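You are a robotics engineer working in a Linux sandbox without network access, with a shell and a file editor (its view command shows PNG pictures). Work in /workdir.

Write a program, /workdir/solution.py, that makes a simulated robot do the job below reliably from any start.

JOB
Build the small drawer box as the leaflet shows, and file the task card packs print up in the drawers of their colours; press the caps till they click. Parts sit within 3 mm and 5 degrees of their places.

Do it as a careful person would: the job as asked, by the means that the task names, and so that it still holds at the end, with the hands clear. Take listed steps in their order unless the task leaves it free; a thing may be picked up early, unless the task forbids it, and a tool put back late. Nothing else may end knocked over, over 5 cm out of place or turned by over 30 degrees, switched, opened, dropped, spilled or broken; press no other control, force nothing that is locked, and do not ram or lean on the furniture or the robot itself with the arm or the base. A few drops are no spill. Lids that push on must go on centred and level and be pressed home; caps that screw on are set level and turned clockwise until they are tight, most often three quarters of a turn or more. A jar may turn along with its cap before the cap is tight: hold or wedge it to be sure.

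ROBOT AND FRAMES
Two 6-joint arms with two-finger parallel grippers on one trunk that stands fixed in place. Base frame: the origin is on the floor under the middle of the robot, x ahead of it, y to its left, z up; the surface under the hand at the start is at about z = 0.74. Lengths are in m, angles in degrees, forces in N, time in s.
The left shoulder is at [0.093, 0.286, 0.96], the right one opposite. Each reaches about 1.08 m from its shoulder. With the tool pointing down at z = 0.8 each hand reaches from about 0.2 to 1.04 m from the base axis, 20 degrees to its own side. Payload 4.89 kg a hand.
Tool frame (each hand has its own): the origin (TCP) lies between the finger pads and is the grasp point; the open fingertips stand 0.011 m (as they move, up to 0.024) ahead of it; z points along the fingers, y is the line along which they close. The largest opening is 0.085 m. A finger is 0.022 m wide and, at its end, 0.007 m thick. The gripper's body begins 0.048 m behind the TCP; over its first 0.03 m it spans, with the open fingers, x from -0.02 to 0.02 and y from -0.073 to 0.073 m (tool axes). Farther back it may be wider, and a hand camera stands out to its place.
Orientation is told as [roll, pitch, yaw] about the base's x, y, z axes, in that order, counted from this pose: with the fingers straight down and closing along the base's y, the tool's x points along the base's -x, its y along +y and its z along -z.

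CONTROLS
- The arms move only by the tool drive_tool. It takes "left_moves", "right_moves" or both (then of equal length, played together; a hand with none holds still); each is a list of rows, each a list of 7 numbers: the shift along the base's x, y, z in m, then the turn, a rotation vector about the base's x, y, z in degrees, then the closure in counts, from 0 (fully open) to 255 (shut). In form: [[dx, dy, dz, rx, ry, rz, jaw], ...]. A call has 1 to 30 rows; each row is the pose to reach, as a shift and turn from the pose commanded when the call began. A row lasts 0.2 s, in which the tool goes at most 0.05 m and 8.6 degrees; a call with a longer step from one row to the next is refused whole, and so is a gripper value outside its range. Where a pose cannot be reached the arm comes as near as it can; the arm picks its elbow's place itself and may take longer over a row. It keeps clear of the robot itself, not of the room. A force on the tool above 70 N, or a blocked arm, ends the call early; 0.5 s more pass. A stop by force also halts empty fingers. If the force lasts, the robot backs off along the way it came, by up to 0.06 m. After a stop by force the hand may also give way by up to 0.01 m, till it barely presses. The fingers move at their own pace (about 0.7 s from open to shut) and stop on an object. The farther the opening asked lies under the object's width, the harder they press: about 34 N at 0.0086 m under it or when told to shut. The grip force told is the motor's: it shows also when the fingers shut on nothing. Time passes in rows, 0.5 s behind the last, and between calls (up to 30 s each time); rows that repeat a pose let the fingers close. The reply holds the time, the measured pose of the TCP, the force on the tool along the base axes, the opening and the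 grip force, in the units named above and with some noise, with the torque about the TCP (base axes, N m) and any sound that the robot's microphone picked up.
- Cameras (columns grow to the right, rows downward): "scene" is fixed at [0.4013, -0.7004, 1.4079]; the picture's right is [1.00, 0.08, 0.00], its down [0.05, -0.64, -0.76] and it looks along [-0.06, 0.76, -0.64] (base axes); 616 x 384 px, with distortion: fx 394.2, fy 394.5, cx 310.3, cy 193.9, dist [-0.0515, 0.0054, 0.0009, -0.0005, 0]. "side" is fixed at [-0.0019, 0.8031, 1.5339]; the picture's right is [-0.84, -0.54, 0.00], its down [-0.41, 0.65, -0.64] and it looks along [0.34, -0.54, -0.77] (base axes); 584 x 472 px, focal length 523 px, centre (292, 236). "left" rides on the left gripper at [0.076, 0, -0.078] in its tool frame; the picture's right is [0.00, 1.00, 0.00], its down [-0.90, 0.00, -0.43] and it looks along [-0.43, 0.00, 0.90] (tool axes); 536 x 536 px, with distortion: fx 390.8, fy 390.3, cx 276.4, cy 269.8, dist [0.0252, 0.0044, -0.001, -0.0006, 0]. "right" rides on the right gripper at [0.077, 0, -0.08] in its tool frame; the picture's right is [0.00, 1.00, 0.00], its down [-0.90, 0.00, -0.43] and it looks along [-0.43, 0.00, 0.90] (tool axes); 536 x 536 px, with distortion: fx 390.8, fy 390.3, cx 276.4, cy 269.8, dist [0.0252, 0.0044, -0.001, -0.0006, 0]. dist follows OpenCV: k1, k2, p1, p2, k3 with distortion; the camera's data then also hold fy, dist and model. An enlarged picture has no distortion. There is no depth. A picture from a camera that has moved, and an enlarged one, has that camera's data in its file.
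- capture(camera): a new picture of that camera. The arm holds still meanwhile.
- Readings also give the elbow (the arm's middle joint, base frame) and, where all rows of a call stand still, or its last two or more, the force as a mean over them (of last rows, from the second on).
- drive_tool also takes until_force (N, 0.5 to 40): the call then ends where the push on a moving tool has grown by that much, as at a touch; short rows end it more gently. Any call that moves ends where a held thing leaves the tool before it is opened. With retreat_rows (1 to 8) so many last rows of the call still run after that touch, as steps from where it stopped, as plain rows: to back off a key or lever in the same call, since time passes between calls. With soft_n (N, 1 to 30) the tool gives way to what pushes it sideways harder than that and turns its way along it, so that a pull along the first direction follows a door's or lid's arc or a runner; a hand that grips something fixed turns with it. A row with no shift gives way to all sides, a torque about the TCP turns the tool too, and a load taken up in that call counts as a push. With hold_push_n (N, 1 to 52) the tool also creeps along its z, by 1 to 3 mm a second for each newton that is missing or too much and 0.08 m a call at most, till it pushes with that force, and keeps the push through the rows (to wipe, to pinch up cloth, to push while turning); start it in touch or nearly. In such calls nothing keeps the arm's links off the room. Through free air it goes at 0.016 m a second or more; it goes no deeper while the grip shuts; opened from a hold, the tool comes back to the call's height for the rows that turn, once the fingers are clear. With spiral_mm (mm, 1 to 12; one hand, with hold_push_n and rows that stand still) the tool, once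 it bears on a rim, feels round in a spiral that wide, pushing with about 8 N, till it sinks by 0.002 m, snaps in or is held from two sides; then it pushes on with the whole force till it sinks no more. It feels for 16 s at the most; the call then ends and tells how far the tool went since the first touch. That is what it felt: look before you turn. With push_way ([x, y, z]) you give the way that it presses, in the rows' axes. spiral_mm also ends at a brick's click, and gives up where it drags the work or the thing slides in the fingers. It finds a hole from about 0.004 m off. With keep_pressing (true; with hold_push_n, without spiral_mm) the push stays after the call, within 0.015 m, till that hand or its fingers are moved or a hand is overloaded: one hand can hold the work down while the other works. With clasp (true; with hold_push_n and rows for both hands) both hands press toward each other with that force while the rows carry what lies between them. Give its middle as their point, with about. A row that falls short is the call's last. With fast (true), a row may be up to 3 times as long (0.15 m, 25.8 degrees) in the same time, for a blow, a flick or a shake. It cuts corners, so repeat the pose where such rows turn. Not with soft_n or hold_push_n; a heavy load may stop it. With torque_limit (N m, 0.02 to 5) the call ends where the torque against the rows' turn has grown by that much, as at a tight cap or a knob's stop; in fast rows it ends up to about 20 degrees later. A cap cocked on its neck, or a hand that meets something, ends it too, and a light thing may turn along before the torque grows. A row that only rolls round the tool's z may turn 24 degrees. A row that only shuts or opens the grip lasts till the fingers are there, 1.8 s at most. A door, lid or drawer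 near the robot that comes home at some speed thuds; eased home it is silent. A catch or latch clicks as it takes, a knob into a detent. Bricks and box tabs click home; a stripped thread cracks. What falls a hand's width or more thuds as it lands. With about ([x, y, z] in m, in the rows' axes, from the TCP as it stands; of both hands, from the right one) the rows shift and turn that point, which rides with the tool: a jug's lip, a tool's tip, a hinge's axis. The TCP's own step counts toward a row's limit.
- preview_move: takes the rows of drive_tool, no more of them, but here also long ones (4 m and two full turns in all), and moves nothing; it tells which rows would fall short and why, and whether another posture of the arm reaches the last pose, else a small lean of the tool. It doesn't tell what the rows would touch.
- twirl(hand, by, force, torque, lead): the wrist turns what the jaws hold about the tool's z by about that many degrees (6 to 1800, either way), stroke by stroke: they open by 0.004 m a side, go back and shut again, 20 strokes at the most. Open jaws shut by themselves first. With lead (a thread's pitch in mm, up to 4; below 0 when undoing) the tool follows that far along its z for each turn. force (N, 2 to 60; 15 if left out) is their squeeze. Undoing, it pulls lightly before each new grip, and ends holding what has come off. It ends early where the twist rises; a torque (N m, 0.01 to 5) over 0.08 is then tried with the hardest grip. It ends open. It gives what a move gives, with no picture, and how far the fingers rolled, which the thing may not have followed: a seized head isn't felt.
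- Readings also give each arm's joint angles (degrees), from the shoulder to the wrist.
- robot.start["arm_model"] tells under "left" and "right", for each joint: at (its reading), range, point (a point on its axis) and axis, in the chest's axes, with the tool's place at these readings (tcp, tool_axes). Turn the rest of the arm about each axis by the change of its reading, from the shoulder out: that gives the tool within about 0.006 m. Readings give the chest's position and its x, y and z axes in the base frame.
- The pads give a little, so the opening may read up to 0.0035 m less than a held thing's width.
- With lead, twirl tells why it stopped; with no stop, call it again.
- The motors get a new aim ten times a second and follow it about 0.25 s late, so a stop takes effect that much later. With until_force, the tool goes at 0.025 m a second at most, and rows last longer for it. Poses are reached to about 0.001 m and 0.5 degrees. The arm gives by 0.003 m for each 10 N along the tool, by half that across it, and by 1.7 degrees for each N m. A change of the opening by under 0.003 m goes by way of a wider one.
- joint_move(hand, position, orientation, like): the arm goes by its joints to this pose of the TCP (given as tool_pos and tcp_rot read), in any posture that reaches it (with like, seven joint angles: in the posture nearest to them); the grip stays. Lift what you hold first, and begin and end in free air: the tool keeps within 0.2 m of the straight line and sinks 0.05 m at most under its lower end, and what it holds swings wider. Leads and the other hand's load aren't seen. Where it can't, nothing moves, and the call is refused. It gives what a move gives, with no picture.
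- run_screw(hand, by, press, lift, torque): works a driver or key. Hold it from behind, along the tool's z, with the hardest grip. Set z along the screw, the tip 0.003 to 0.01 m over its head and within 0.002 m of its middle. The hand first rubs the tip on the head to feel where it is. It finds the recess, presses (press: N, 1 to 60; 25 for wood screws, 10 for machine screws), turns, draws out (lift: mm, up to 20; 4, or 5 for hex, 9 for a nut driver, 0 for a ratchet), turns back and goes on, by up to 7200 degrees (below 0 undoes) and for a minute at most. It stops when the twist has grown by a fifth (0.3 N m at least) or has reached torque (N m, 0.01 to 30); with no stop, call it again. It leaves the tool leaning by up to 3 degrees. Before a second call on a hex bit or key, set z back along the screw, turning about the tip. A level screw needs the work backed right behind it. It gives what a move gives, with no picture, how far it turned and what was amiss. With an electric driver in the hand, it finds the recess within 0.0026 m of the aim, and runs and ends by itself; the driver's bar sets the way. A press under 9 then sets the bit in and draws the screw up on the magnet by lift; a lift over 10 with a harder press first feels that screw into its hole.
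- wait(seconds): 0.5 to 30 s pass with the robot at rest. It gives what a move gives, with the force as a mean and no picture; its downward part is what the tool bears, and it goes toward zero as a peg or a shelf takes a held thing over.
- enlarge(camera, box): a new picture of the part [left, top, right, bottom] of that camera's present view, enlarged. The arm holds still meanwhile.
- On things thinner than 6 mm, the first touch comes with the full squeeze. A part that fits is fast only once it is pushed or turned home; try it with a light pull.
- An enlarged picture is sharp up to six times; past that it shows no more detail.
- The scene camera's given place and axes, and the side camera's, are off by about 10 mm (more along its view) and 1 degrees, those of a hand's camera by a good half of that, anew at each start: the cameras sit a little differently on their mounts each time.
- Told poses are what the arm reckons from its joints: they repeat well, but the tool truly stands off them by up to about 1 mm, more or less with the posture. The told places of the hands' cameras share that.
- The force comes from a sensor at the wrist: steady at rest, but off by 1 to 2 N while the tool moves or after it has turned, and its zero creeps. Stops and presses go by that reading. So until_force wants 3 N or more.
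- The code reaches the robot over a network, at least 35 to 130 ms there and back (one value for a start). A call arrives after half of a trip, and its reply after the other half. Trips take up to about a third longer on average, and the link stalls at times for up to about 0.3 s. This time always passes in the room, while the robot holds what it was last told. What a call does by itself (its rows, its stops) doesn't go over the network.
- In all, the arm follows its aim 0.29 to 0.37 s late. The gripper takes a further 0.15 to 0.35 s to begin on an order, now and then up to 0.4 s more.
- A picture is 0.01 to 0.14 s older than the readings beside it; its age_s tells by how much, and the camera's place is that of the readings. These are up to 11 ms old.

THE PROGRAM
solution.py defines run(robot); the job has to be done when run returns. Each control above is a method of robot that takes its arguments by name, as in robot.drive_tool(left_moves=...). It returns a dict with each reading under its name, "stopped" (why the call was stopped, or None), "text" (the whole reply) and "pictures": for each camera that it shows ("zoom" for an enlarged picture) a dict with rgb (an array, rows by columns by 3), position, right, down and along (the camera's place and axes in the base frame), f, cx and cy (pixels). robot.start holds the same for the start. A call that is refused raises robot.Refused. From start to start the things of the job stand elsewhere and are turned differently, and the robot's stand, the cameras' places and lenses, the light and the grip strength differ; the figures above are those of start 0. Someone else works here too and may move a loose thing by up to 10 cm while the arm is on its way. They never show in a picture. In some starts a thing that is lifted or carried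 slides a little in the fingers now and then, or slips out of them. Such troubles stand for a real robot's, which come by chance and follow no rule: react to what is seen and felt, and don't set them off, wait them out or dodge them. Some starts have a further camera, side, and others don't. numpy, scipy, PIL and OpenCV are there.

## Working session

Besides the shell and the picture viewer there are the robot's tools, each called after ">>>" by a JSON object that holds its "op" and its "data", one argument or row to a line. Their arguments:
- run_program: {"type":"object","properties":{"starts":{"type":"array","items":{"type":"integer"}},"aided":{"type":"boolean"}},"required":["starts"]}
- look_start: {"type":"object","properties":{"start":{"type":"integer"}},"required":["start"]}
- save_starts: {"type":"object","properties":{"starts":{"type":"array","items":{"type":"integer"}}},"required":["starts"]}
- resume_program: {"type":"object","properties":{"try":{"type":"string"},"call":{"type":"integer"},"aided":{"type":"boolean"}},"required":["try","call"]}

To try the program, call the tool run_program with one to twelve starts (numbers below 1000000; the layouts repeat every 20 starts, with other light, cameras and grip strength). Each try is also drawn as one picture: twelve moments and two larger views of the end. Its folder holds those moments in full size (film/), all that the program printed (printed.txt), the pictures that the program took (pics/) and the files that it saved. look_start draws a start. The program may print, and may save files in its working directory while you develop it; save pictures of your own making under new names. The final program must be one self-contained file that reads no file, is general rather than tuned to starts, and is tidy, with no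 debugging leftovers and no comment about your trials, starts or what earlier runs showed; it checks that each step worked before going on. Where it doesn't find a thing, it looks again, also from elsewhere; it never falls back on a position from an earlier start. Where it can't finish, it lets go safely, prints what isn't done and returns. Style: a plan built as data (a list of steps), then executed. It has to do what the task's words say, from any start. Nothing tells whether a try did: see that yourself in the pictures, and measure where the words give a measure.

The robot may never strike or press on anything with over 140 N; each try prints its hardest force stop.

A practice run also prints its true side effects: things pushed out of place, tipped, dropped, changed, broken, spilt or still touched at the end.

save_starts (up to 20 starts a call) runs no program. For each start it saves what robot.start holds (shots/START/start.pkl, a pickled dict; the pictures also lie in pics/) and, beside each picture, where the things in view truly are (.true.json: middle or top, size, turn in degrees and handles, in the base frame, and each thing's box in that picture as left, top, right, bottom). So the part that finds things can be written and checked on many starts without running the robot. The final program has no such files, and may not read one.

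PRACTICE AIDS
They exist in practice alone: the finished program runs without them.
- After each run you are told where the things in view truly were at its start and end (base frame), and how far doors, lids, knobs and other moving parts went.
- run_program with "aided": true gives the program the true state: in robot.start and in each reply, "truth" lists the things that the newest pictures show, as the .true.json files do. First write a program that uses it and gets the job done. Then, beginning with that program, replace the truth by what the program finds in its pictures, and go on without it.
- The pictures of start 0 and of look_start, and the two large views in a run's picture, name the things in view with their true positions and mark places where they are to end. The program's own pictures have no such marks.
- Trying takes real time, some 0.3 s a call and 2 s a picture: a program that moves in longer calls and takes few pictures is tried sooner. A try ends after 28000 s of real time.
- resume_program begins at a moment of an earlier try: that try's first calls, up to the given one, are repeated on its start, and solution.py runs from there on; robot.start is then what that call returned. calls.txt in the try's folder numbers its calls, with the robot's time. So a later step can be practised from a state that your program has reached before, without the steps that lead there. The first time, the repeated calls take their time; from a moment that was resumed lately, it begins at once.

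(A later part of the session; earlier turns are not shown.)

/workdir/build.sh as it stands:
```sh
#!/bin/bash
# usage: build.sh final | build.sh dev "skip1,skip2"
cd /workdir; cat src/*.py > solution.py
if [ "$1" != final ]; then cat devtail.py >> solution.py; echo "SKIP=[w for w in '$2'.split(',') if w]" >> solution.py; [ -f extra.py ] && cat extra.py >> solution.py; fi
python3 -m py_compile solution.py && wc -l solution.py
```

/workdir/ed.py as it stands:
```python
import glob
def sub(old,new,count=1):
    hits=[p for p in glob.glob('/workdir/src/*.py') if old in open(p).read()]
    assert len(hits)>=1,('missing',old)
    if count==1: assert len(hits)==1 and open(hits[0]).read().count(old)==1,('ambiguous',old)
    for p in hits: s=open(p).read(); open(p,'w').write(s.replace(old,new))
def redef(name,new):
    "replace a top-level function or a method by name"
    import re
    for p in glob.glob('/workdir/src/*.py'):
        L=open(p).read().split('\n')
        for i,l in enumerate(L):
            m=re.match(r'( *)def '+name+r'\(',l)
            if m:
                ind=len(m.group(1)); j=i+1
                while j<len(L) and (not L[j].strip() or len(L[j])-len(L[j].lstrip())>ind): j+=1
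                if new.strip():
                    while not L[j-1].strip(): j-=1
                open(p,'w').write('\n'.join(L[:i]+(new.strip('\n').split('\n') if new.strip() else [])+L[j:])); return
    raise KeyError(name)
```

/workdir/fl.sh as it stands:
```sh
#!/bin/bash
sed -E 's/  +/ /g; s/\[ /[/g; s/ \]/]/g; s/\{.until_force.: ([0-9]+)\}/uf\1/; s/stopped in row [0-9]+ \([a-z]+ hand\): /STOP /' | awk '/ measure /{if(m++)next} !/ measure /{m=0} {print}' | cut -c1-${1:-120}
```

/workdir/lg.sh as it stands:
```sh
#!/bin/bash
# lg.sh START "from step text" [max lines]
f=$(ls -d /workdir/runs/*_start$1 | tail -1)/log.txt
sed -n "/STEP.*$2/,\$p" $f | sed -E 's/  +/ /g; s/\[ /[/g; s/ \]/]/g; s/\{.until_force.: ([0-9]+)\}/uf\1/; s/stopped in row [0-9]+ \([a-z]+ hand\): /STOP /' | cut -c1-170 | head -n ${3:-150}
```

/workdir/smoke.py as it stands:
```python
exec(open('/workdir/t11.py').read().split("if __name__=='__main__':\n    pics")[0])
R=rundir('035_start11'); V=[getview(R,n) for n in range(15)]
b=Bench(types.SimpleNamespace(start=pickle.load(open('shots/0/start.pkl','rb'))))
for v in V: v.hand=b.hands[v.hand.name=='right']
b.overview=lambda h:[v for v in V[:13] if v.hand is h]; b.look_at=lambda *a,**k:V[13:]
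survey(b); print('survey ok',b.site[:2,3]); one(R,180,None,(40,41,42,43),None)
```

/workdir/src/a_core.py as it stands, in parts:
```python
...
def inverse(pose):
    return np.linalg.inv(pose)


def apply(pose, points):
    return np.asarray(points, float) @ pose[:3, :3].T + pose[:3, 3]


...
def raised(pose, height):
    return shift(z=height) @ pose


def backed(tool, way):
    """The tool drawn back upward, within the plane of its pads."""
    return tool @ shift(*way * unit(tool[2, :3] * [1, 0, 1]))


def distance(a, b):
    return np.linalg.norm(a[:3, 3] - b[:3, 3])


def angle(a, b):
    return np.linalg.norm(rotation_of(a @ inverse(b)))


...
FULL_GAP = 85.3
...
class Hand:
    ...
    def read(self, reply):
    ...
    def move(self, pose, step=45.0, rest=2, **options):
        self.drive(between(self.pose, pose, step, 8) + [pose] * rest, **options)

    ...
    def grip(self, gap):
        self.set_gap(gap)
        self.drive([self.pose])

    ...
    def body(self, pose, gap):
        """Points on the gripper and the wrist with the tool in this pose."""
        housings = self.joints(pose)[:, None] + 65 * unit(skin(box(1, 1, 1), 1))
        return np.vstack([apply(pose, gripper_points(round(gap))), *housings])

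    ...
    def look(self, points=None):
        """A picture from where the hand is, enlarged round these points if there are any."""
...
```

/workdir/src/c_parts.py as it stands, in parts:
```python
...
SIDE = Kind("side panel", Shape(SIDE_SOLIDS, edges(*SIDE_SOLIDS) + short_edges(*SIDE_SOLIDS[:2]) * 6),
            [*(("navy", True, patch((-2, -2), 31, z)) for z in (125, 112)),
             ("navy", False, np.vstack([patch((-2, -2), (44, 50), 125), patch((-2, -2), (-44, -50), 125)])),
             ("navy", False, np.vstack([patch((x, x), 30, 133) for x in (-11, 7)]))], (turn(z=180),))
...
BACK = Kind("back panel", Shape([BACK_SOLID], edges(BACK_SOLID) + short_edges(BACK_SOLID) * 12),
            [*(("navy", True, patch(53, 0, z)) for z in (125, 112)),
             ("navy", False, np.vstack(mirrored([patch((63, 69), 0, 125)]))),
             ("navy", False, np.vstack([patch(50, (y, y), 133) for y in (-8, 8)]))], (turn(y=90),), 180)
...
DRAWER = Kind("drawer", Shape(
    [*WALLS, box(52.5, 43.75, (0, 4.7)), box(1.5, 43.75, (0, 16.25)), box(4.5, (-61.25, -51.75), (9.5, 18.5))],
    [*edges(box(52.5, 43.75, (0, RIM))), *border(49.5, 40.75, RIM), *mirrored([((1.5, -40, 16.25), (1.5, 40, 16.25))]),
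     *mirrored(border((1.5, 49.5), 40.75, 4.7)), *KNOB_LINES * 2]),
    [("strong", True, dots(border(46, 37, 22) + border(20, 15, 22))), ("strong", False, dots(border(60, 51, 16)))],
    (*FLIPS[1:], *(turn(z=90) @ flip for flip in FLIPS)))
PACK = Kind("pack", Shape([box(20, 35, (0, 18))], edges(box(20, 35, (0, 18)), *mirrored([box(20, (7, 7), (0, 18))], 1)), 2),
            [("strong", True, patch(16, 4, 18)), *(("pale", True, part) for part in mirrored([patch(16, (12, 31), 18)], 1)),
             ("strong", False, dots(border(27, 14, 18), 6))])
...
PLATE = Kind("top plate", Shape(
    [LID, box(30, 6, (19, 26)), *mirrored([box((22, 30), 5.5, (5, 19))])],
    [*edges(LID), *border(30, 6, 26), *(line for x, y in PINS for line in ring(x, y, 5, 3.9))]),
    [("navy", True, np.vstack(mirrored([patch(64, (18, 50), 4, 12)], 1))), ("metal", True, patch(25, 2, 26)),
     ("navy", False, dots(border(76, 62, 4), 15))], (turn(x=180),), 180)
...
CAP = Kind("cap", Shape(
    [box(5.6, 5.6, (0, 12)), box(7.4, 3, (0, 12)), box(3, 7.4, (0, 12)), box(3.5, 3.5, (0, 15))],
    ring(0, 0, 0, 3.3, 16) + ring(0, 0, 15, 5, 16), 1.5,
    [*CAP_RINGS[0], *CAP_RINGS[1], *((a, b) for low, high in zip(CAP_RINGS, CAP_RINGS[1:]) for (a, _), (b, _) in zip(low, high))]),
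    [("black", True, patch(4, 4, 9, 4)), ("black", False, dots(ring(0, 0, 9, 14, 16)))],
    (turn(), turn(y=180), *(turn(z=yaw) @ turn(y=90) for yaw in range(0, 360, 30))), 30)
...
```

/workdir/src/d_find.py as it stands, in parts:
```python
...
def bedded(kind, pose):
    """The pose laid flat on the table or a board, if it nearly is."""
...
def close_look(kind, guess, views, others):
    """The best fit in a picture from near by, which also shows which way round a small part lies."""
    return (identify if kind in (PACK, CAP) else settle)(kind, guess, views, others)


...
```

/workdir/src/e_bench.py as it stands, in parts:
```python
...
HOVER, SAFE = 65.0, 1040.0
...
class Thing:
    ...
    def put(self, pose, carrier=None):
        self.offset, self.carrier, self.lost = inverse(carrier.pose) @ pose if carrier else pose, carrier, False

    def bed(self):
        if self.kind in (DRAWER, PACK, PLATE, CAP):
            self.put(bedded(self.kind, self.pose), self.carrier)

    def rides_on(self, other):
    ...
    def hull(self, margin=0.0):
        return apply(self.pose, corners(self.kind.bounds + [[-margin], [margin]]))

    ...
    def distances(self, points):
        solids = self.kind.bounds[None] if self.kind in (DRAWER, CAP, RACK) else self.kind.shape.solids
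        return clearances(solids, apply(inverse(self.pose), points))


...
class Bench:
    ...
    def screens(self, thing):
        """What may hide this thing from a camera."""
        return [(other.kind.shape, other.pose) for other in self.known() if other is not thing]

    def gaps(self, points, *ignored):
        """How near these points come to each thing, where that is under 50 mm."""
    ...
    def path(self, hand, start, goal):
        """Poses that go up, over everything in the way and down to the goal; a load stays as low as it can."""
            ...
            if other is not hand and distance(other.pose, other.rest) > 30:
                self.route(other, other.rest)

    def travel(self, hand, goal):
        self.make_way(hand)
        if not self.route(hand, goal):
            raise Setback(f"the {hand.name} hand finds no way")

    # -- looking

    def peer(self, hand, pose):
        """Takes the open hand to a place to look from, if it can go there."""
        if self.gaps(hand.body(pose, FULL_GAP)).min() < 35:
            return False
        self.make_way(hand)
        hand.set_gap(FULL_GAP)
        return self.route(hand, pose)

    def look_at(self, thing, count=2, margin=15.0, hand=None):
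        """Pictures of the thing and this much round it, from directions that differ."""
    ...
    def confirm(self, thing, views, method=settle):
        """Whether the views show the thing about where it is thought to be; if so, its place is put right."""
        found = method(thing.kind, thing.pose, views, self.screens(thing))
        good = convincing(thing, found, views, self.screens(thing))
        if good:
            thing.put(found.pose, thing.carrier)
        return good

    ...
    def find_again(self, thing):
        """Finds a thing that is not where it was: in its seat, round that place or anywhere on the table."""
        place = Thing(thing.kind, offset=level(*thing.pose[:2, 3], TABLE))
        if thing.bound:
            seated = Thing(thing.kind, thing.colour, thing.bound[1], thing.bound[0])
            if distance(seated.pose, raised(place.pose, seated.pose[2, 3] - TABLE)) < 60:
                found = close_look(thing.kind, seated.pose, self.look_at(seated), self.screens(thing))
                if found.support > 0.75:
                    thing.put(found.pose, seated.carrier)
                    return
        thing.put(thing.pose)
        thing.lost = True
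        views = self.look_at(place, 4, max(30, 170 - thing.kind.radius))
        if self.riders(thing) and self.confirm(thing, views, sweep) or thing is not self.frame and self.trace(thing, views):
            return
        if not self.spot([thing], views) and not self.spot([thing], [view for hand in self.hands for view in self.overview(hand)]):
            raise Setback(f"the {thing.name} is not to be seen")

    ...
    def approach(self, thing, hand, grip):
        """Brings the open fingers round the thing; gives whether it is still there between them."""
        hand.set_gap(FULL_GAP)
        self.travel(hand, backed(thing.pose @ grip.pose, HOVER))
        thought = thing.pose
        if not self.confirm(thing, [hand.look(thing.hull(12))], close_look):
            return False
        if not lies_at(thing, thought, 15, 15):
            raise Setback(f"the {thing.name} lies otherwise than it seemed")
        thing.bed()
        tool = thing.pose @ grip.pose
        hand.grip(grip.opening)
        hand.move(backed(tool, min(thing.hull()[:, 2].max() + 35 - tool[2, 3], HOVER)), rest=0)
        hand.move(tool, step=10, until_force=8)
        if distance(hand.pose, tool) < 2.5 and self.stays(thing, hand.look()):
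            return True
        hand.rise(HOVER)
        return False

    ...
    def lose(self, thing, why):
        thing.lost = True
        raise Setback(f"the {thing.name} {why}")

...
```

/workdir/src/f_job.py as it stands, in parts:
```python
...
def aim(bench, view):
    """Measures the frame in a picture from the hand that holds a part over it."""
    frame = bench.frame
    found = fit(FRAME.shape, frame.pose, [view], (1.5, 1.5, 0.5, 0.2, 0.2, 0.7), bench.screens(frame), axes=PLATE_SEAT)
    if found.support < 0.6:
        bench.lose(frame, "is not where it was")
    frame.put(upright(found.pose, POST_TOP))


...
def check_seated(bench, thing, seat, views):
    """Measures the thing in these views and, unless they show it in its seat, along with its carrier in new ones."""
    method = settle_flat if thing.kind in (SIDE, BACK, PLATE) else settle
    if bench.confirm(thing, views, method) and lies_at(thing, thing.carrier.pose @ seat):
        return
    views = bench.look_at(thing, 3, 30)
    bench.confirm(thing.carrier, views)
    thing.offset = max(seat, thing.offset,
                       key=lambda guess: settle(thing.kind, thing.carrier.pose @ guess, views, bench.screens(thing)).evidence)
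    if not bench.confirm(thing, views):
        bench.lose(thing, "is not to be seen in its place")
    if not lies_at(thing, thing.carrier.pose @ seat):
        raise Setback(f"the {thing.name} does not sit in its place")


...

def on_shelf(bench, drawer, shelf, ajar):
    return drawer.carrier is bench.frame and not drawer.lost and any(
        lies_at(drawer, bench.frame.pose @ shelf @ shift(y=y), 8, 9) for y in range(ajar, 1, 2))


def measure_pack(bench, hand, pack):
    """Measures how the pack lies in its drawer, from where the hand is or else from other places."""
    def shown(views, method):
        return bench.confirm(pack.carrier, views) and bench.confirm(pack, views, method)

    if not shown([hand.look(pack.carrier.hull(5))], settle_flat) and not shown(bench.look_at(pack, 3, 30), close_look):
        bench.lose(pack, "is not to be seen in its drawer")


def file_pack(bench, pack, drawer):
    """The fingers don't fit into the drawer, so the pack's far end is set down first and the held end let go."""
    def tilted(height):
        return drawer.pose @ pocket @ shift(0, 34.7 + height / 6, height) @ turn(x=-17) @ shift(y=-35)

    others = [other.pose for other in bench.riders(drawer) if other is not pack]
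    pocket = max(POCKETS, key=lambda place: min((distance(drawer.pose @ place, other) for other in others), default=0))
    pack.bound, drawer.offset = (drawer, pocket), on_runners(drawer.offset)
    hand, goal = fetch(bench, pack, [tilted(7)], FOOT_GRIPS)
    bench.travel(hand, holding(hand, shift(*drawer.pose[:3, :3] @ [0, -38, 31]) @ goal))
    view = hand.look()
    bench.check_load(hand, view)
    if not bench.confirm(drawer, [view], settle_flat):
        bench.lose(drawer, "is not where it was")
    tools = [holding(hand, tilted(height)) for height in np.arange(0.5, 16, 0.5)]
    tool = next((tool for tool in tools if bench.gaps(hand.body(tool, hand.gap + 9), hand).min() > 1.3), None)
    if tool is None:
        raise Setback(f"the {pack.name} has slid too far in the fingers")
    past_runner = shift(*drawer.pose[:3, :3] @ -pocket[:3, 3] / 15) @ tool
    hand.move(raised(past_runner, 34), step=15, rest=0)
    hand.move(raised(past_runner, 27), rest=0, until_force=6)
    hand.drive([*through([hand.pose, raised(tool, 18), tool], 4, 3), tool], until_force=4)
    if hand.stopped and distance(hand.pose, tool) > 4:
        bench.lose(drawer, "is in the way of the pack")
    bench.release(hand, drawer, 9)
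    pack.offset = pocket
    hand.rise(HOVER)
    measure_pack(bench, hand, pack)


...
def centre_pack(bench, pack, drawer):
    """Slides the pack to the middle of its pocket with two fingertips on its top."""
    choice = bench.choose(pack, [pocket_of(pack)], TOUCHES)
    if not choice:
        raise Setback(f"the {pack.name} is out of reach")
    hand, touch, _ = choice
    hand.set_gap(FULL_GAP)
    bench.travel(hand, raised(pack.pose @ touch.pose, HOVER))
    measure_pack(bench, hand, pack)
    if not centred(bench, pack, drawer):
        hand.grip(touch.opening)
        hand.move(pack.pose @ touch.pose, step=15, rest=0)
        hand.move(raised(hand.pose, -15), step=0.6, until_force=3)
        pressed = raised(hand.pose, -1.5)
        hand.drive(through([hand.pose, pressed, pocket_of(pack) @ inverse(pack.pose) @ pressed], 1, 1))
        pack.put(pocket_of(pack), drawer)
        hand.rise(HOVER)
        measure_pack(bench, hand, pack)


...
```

```bash
cd /workdir && ./lg.sh 13 "press on cap 4" 400 | ./fl.sh 150 | grep -v "route\|approach\|rise\|refine" | sed -n '1,70p'
```

```text
STEP press on cap 4 t=2451 cpu=184 call=917
 fit688 close_look id cap s=0.98 n=86 d=[0. 0. -0.3 0.3 0.1 0.] at [372.3 240.9 747.9] tilt 90
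 fit703 stays cap v[196] s=0.95 n=91 d=[-0.7 -0.6 0.5 -0. -0.1 0.1] at [372.4 240.5 747.]
 #926 take l [372.3 234.9 770.4] F[0. -0.2 0.4] g15.6 
 RESCUE cap tilt 90 -> 90 tool 0 -> 0 gap 16
 #927 lift l [371.8 234.7 800.3] F[-0.2 0.5 -0.2] g15.6 
 fit704 measure cap v[197] s=0.00 n=0 d=[0. 0. 0. -0. -0. -0.] at [341.2 290. 794.2]
 #931 lay_down l [347.2 291.7 816.7] F[-3. -2.3 2.4] g0.0 STOP the held thing left the tool; the commanded pose is now the 
 FAIL press on cap 4 : Setback('something slipped out of the left hand') ['press_cap:1949', 'fetch:1605', 'lay_aside:1593', 'lay_down:1574', 'move:183
STEP free the hands t=2538 cpu=209 call=931
 #932 release l [347.2 291.7 816.7] F[-2.9 -2.5 2.4] g13.9 
STEP find what has moved t=2543 cpu=209 call=934
 TRACE 20 v[198, 199, 200, 201] cap
 TRACED cap False at [352. 293. 790.1] tilt 88 truth []
 fit743 spot id cap s=0.90 n=308 d=[-0.2 0.4 17.9 -158.1 -85.7 -0.] at [403.1 305.4 760.9] tilt 180
 fit766 spot id cap s=0.51 n=50 d=[9.2 4.5 8.5 22.8 -86.9 -0.] at [336.7 626.9 751.5] tilt 90
 fit785 spot id cap s=0.42 n=22 d=[7.1 -6. 8.6 -68.5 -58.4 -0.] at [152.5 -34.8 751.6] tilt 90
 fit786 spot id cap s=0.98 n=169 d=[-0.2 0.1 -0.9 -0.5 -0.4 -0.] at [403.4 305.4 761.8] tilt 180
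STEP press on cap 4 t=2599 cpu=221 call=952
 fit801 close_look id cap s=0.97 n=90 d=[0.4 0.5 -1.3 0.3 -0.2 -0.] at [403.5 306.1 762.3] tilt 180
 fit816 stays cap v[205] s=0.98 n=85 d=[0.6 -0.3 -0.1 0.2 -0.1 0.2] at [402.9 306.2 761.1]
 #961 take l [421.1 312.9 768.3] F[-0.3 -0.3 0.4] g16.0 
 RESCUE cap tilt 180 -> 90 tool 60 -> 30 gap 16
 #962 lift l [421. 313.2 797.9] F[-0.1 0.2 -0.6] g16.0 
 fit817 measure cap v[206] s=1.00 n=39 d=[0.1 -0.1 -0.7 0.4 -0.1 0.] at [401.3 321.7 793.6]
 #967 lay_down l [397.6 317.6 803.7] F[-1.3 0.5 0.9] g16.0 
 #968 lay_down l [398.2 317.6 773.8] F[0.1 -0.6 0.5] g16.0 uf5 STOP the force on the tool changed by as much as was asked; the 
 #969 release l [398.2 317.6 773.8] F[0.1 -0.6 -0.4] g29.6 
 fit824 close_look id cap s=0.96 n=82 d=[-1.8 -1.3 -0.1 0.3 -0.1 -0.] at [404. 320.8 753.7] tilt 90
 fit839 close_look id cap s=1.00 n=81 d=[-1. 0.3 0.1 0. -0.1 -0.] at [404.6 320.4 754.7] tilt 90
 fit854 stays cap v[209] s=0.95 n=78 d=[0.8 -0.9 0.6 -0.6 -0.4 -0.1] at [404.9 320.9 752.7]
 #981 take l [419.6 335.1 773.5] F[-0.1 -0.3 -0.3] g15.6 
 RESCUE cap tilt 90 -> 0 tool 30 -> 60 gap 16
 #982 lift l [419.7 335. 803.6] F[-0.5 -0.5 -0.5] g15.6 
 fit855 measure cap v[210] s=1.00 n=53 d=[0.8 -1.7 0.5 -2.3 -0.9 -0.] at [452.8 207. 927.9]
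 fit862 aim frame v[211] s=0.96 n=47 d=[-0.9 -0.4 -0.4 -0. 0. -0.2] at [487.1 144.3 739.3]
 #988 feel_in l [427.3 193.2 929.6] F[-0.1 -0.2 -0.2] g15.6 uf10 
 #989 feel_in l [428. 193.6 924.1] F[0.1 -0.7 0.5] g15.6 uf8 
 #990 feel_in l [427. 193. 918.3] F[-0.1 0.8 -0.2] g15.6 uf8 
 #991 feel_in l [427.4 193.3 916.5] F[0.4 -0.5 -0.4] g15.6 uf5 STOP the force on the tool changed by as much as was asked; the c 
 #992 feel_in l [427.7 194.7 930.4] F[0.1 0.3 0.1] g15.6 uf10 
 #993 feel_in l [427.3 194.7 923.6] F[0.2 0. 0.7] g15.6 uf8 
 #994 feel_in l [428.1 195.3 918.6] F[-0.2 0.2 0.] g15.6 uf8 
 #995 feel_in l [428.2 194.7 911.6] F[3.7 -2.2 0.9] g15.6 uf5 
 #996 press_cap l [428. 194.4 909.3] F[3.3 -1.6 2.5] g15.6 uf14 STOP the force on the tool changed by as much as was asked; the 
 #997 press_cap l [428.1 194.2 909.3] F[1.3 -0.2 2.9] g15.6 uf8 STOP the force on the tool changed by as much as was asked; the c 
 #998 press_cap l [428. 194.5 909.5] F[1.7 -2.4 4.3] g15.6 uf8 STOP the force on the tool changed by as much as was asked; the c 
 FAIL press on cap 4 : Setback('the cap does not click') ['press_cap:1962']
STEP free the hands t=2809 cpu=253 call=998
 #1002 put_back l [419.9 335.4 773.1] F[0.5 -0.3 1.5] g15.6 uf8 STOP the force on the tool changed by as much as was asked; the 
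 #1003 release l [419.9 335.4 773.1] F[-0.2 -0.2 0.4] g29.6 
STEP find what has moved t=2838 cpu=253 call=1005
 TRACE 20 v[212, 213, 214, 215] cap
 TRACED cap True at [410.7 325.5 753.1] tilt 94 truth []
STEP press on cap 4 t=2865 cpu=258 call=1017
 fit893 close_look id cap s=0.97 n=83 d=[-1.2 -0. 0.1 -1.1 -0.2 0.] at [405.4 320.2 754.6] tilt 90
 fit908 stays cap v[217] s=0.86 n=73 d=[0.3 0.5 0.4 0.1 -0.6 0.1] at [405.4 320.8 753.1]
 #1026 take l [419.5 335.5 773.] F[0.3 -0.2 0.] g15.6 
 RESCUE cap tilt 90 -> 0 tool 30 -> 60 gap 16
 #1027 lift l [419.8 335.6 803.1] F[-0.1 0.4 -0.9] g15.6 
 fit909 measure cap v[218] s=0.95 n=54 d=[1.3 -0.2 0.5 -0.4 -2.6 -0.] at [452.8 207.1 926.6]
 fit916 aim frame v[219] s=0.96 n=48 d=[-0.2 -0.3 -0.1 -0. 0. 0.] at [486.8 144.4 739.2]
 #1033 feel_in l [429.4 194.5 930.] F[0.5 0.2 0.3] g15.6 uf10 
 #1034 feel_in l [429.1 194.9 922.2] F[-0.3 -0.2 -0.1] g15.6 uf8 
 #1035 feel_in l [428.8 194.8 918.3] F[0. 0. -0.1] g15.6 uf8 
 #1036 feel_in l [428.7 194.1 910.9] F[-1.1 0. 0.1] g15.6 uf5 
 #1037 press_cap l [428.8 193.5 908.2] F[-4. 0.2 2.] g15.6 uf14 STOP the force on the tool changed by as much as was asked; the 
 #1038 press_cap l [428.9 193.5 907.7] F[-0.4 -0.6 -0.3] g15.6 uf8 STOP the force on the tool changed by as much as was asked; the c {'heard': 'snap'}
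 #1039 release l [429.5 192.9 907.6] F[-0.1 -0.5 0.2] g29.6 
 fit917 check_seated cap v[220] s=0.90 n=70 d=[-0.9 -0.1 1.5 0.1 -0.1 -0.] at [444.2 202.9 887.7]
```

```bash
cd /workdir && ./lg.sh 4 "start the yellow" 120 | ./fl.sh 150 | grep -v route | sed -n '21,50p'; grep -h "measure drawer" runs/038_*/log.txt | awk '{k=$4; if(k!=p)print; p=k}' | sed -E 's/  +/ /g' | cut -c1-100 | awk '{print $5,$7,$8,$9,$10,$11,$12,$13}' | paste - - - | head -20
```

```text
 fit314 stays drawer v[69] s=0.90 n=242 d=[0.2 0. -0. 0.1 -0.2 -0.] at [610.8 513.9 740.]
 #320 take l [579.4 477.1 772.1] F[-0.6 0.7 0.3] g2.7 
 #321 lift l [579.8 477.1 802.2] F[0.2 0.8 -0.9] g2.7 
 fit315 measure drawer v[70] s=0.83 n=208 d=[-0.2 0.2 -1.5 0.2 -1.5 0.] at [358.7 199.9 795.3]
 #326 start_drawer l [330.6 181.7 810.5] F[-0.6 -0.2 -0.5] g2.7 
 #327 start_drawer l [379. 175.8 819.4] F[-2.2 2.8 0.7] g3.2 uf14 
 fit322 stays frame v[71] s=0.34 n=19 d=[-0.6 -0.2 0. -0. 1.5 -2.] at [479.7 200. 740.]
 #329 start_drawer l [316.3 174.4 819.1] F[0.8 0. -1.3] g2.7 
 FAIL start the yellow drawer on its runners : Setback('the frame has caught the yellow drawer at its opening') ['start_drawer:1809', 'lose:1434']
STEP free the hands t=995 cpu=84 call=329
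 #332 put_back l [579.9 477.6 776.8] F[0. -1.4 6.1] g2.7 uf8 
 #333 release l [579.8 477.7 776.8] F[0.3 0.1 1.] g16.8 
 #334 rise l [578.8 477.4 839.6] F[0.3 0.9 -0.4] g16.8 
 #335 rise l [578.9 477.3 839.5] F[0.3 0.7 0.] g85.3 
STEP find what has moved t=1016 cpu=85 call=335
 fit400 sweep frame x79 s=0.92 n=2626 d=[0.9 19.8 0.5 0. -0. -3.1] at [499.6 198.5 740.5]
 TRACE 6 v[76, 77, 78, 79] yellow drawer
 fit410 refine id drawer s=0.86 n=1717 d=[0.4 -2.5 -5.2 -6.1 -0.3 0.] at [610.8 514.1 739.8] tilt 0
 TRACED yellow drawer True at [602.7 510.9 753.9] tilt 0 truth [([0.603, 0.511, 0.754], 0)]
STEP start the yellow drawer on its runners t=1097 cpu=104 call=360
 fit412 sweep frame x1 s=0.96 n=1802 d=[0.6 -0.3 -0.1 -0. -0.1 0.] at [499.3 197.9 740.3]
 fit413 close_look drawer v[82] s=0.93 n=418 d=[-0.6 0.1 0.3 0.1 0.1 -0.1] at [610.7 514.6 740.3]
 #372 approach l [577.6 482.4 838.1] F[0.1 0.6 -0.2] g22.0 
 #373 approach l [578. 482.5 802.9] F[0.2 0.3 -0.6] g22.0 
 #374 approach l [577.7 482.3 772.7] F[0.5 -0.6 0.3] g22.0 uf8 
 fit414 stays drawer v[83] s=0.89 n=237 d=[0.5 0.1 -0.2 0.2 -0.1 0.] at [611. 514.2 739.8]
 #376 take l [577.7 482.3 772.7] F[0.7 -0.5 0.7] g2.7 
 #377 lift l [577.8 482.7 802.3] F[0.3 -0.7 -0.9] g2.7 
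 fit415 measure drawer v[84] s=0.94 n=223 d=[0.6 0.1 -0.4 0.1 -0.1 0.] at [377.3 204.7 797.]
 #381 start_drawer l [353.2 182.6 810.2] F[-0.1 -0.8 -0.7] g2.7 
s=0.98 d=[ 1.1 0.2 -1.1 0.2 0. 0.1]	s=0.88 d=[ 0.9 0.2 -1. 0.2 -0.3 0.1]	s=0.93 d=[ 0. -0. -0.2 -0.2 -0.1 0.
s=0.93 d=[ 0. 0. 0.2 0.1 -0. -0.1]	s=0.92 d=[ 0.3 0.3 -0.6 0.3 -0.5 -0.	s=0.87 d=[ 0.1 -0. -0.3 -0.3 -0.2 -0.1]
s=0.86 d=[ 0.4 0.2 -2.5 -0. -4.2 -0.1]	s=0.93 d=[-0.2 0.3 0.1 0.3 0. -0.1] at	s=0.92 d=[ 0.3 0.1 -1.2 0. -0.5 0.1]
s=1.00 d=[ 0.8 0.1 -1. 0.1 -0.2 0.1]	s=0.97 d=[ 0.2 0.1 -0.2 0.1 0.2 -0.1]	s=0.99 d=[ 0.4 0.1 -0.9 0.2 0.1 0.1]
s=0.87 d=[-0.3 -0. -0.9 0. -0.1 0.1] at	s=0.81 d=[-0.2 -0.2 -1.2 -0.3 0.2 0.1] at	s=0.97 d=[-0.2 0.2 -0.7 0. -0.1 -0. ]
s=0.99 d=[ 0.5 0.2 -0.7 0.1 -0.5 0.1]	s=0.88 d=[-0.1 0.3 -0. 0.6 0. -0. ]	s=0.82 d=[-0. 0.1 0.2 0.1 0.2 -0. ]
s=0.94 d=[-0.1 0.1 -0.7 -0. -0.1 0. ]	s=0.94 d=[-0. 0.1 -0.3 0.1 0.2 -0. ]	s=0.97 d=[ 0.2 0.1 -0.8 0. -0.1 0.
s=0.91 d=[ 0.2 0.1 -0.4 0. -0.1 -0.	s=0.99 d=[-0.1 0. -0.1 -0. 0.1 -0. ]	s=0.97 d=[ 0.3 0. -0.7 -0.1 -0.2 -0.
s=0.98 d=[-0.2 0.1 -2.8 -0. 2.8 0.1] at	s=0.86 d=[-0. -0. 0.5 0.3 0.1 -0. ]	s=0.83 d=[-0.2 0.2 -1.5 0.2 -1.5 0. ]
s=0.94 d=[ 0.6 0.1 -0.4 0.1 -0.1 0.	s=0.99 d=[ 0.5 0.1 0.2 0.1 -0.2 0.1]	s=1.00 d=[-0.2 -0.2 -0.2 -0.2 0.1 0.1] at
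s=0.95 d=[-0.1 -0.1 -0. 0.1 0.2 0. ]		
```

```bash
cd /workdir && cat > /tmp/e.py <<'E'
import sys; sys.path.insert(0,'/workdir')
from ed import *
redef('rise','')
sub('hand.rise(HOVER)','bench.rise(hand)',0)
p='/workdir/src/e_bench.py'; s=open(p).read().replace('bench.rise(hand)','self.rise(hand)'); open(p,'w').write(s)
sub('''    # -- looking
''','''    def hover(self, hand, tool):
        """The tool drawn back upward till its fingers have room to open fully."""
        poses = [backed(tool, way) for way in np.arange(HOVER, 200, 15)]
        return next((pose for pose in poses if all(self.gaps(hand.body(pose, gap)).min() > 8 for gap in (8, 45, FULL_GAP))), poses[0])

    def rise(self, hand):
        hand.move(self.hover(hand, hand.pose), step=25, rest=0)
        hand.grip(FULL_GAP)

    # -- looking
''')
sub("self.travel(hand, backed(thing.pose @ grip.pose, HOVER))","self.travel(hand, self.hover(hand, thing.pose @ grip.pose))")
sub("bench.travel(hand, raised(pack.pose @ touch.pose, HOVER))","bench.travel(hand, bench.hover(hand, pack.pose @ touch.pose))")
sub("if bench.gaps(hand.body(tool, hand.gap + 9), hand).min() > 1.3), None)","if drawer.distances(hand.body(tool, hand.gap + 9)).min() > 1.8), None)")
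redef('measure_pack','''
def measure_pack(bench, hand, pack):
    """Measures how the pack lies in its drawer, which should not have moved."""
    drawer, before = pack.carrier, pack.carrier.offset
    views = [hand.look(drawer.hull(5))]
    if not (bench.confirm(drawer, views) and distance(drawer.offset, before) < 2.5 and bench.confirm(pack, views, settle_flat)):
        drawer.offset = before
        bench.lose(pack, "is not to be seen in its place")
''')
sub('''                found = close_look(thing.kind, seated.pose, self.look_at(seated), self.screens(thing))
''','''                for carrier in dict.fromkeys((self.frame, seated.carrier)):
                    self.confirm(carrier, self.look_at(carrier), sweep)
                    self.frame.bed()
                found = close_look(thing.kind, seated.pose, self.look_at(seated, 3), self.screens(thing))
''')
sub('''        if self.kind in (DRAWER, PACK, PLATE, CAP):
            self.put(bedded(self.kind, self.pose), self.carrier)
''','''        if self.kind not in (SIDE, BACK):
            self.put(bedded(self.kind, self.pose), self.carrier)
''')
redef('on_shelf','''
def on_shelf(bench, drawer, shelf, ajar):
    """Whether the drawer's back end lies on its runners."""
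    if drawer.carrier is not bench.frame or drawer.lost:
        return False
    x, y, z = apply(inverse(shelf) @ drawer.offset, [0, 40, 0])
    return abs(x) < 6 and y > ajar + 25 and abs(z) < 7 and angle(drawer.offset, shelf) < 14
''')
sub("    bench.confirm(thing.carrier, views)\n    thing.offset = max(seat","    bench.confirm(thing.carrier, views, settle_flat)\n    thing.offset = max(seat")
sub("(1.5, 1.5, 0.5, 0.2, 0.2, 0.7)","(1.5, 1.5, 0.2, 0.2, 0.2, 0.7)")
E
python3 /tmp/e.py; grep -n "\.bed()\|bedded(" src/*.py
```

```text
src/d_find.py:90:def bedded(kind, pose):
src/e_bench.py:37:            self.put(bedded(self.kind, self.pose), self.carrier)
src/e_bench.py:298:                    self.frame.bed()
src/e_bench.py:363:        thing.bed()
src/e_bench.py:379:        thing.bed()
src/f_job.py:160:    frame.put(bedded(FRAME, upright(frame.pose, 70)))
```

```bash
cd /workdir && cat > /tmp/e.py <<'E'
import sys; sys.path.insert(0,'/workdir')
from ed import *
sub('''                    self.confirm(carrier, self.look_at(carrier), sweep)
                    self.frame.bed()
''','''                    if self.confirm(carrier, self.look_at(carrier), sweep):
                        carrier.bed()
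''')
E
python3 /tmp/e.py; ./build.sh dev "" && python3 smoke.py; python3 mock.py 5
```

```text
2151 solution.py
survey ok [454.03  24.94]
035_start11 180 side panel True 4s err [   1. -180.   -0.] tilt 18 0.47/1787 c15 e12 | 0.87/1785 c1 e1
5 1 ['pink pack'] [517.58  95.66] rows 3799 cpu 24
```

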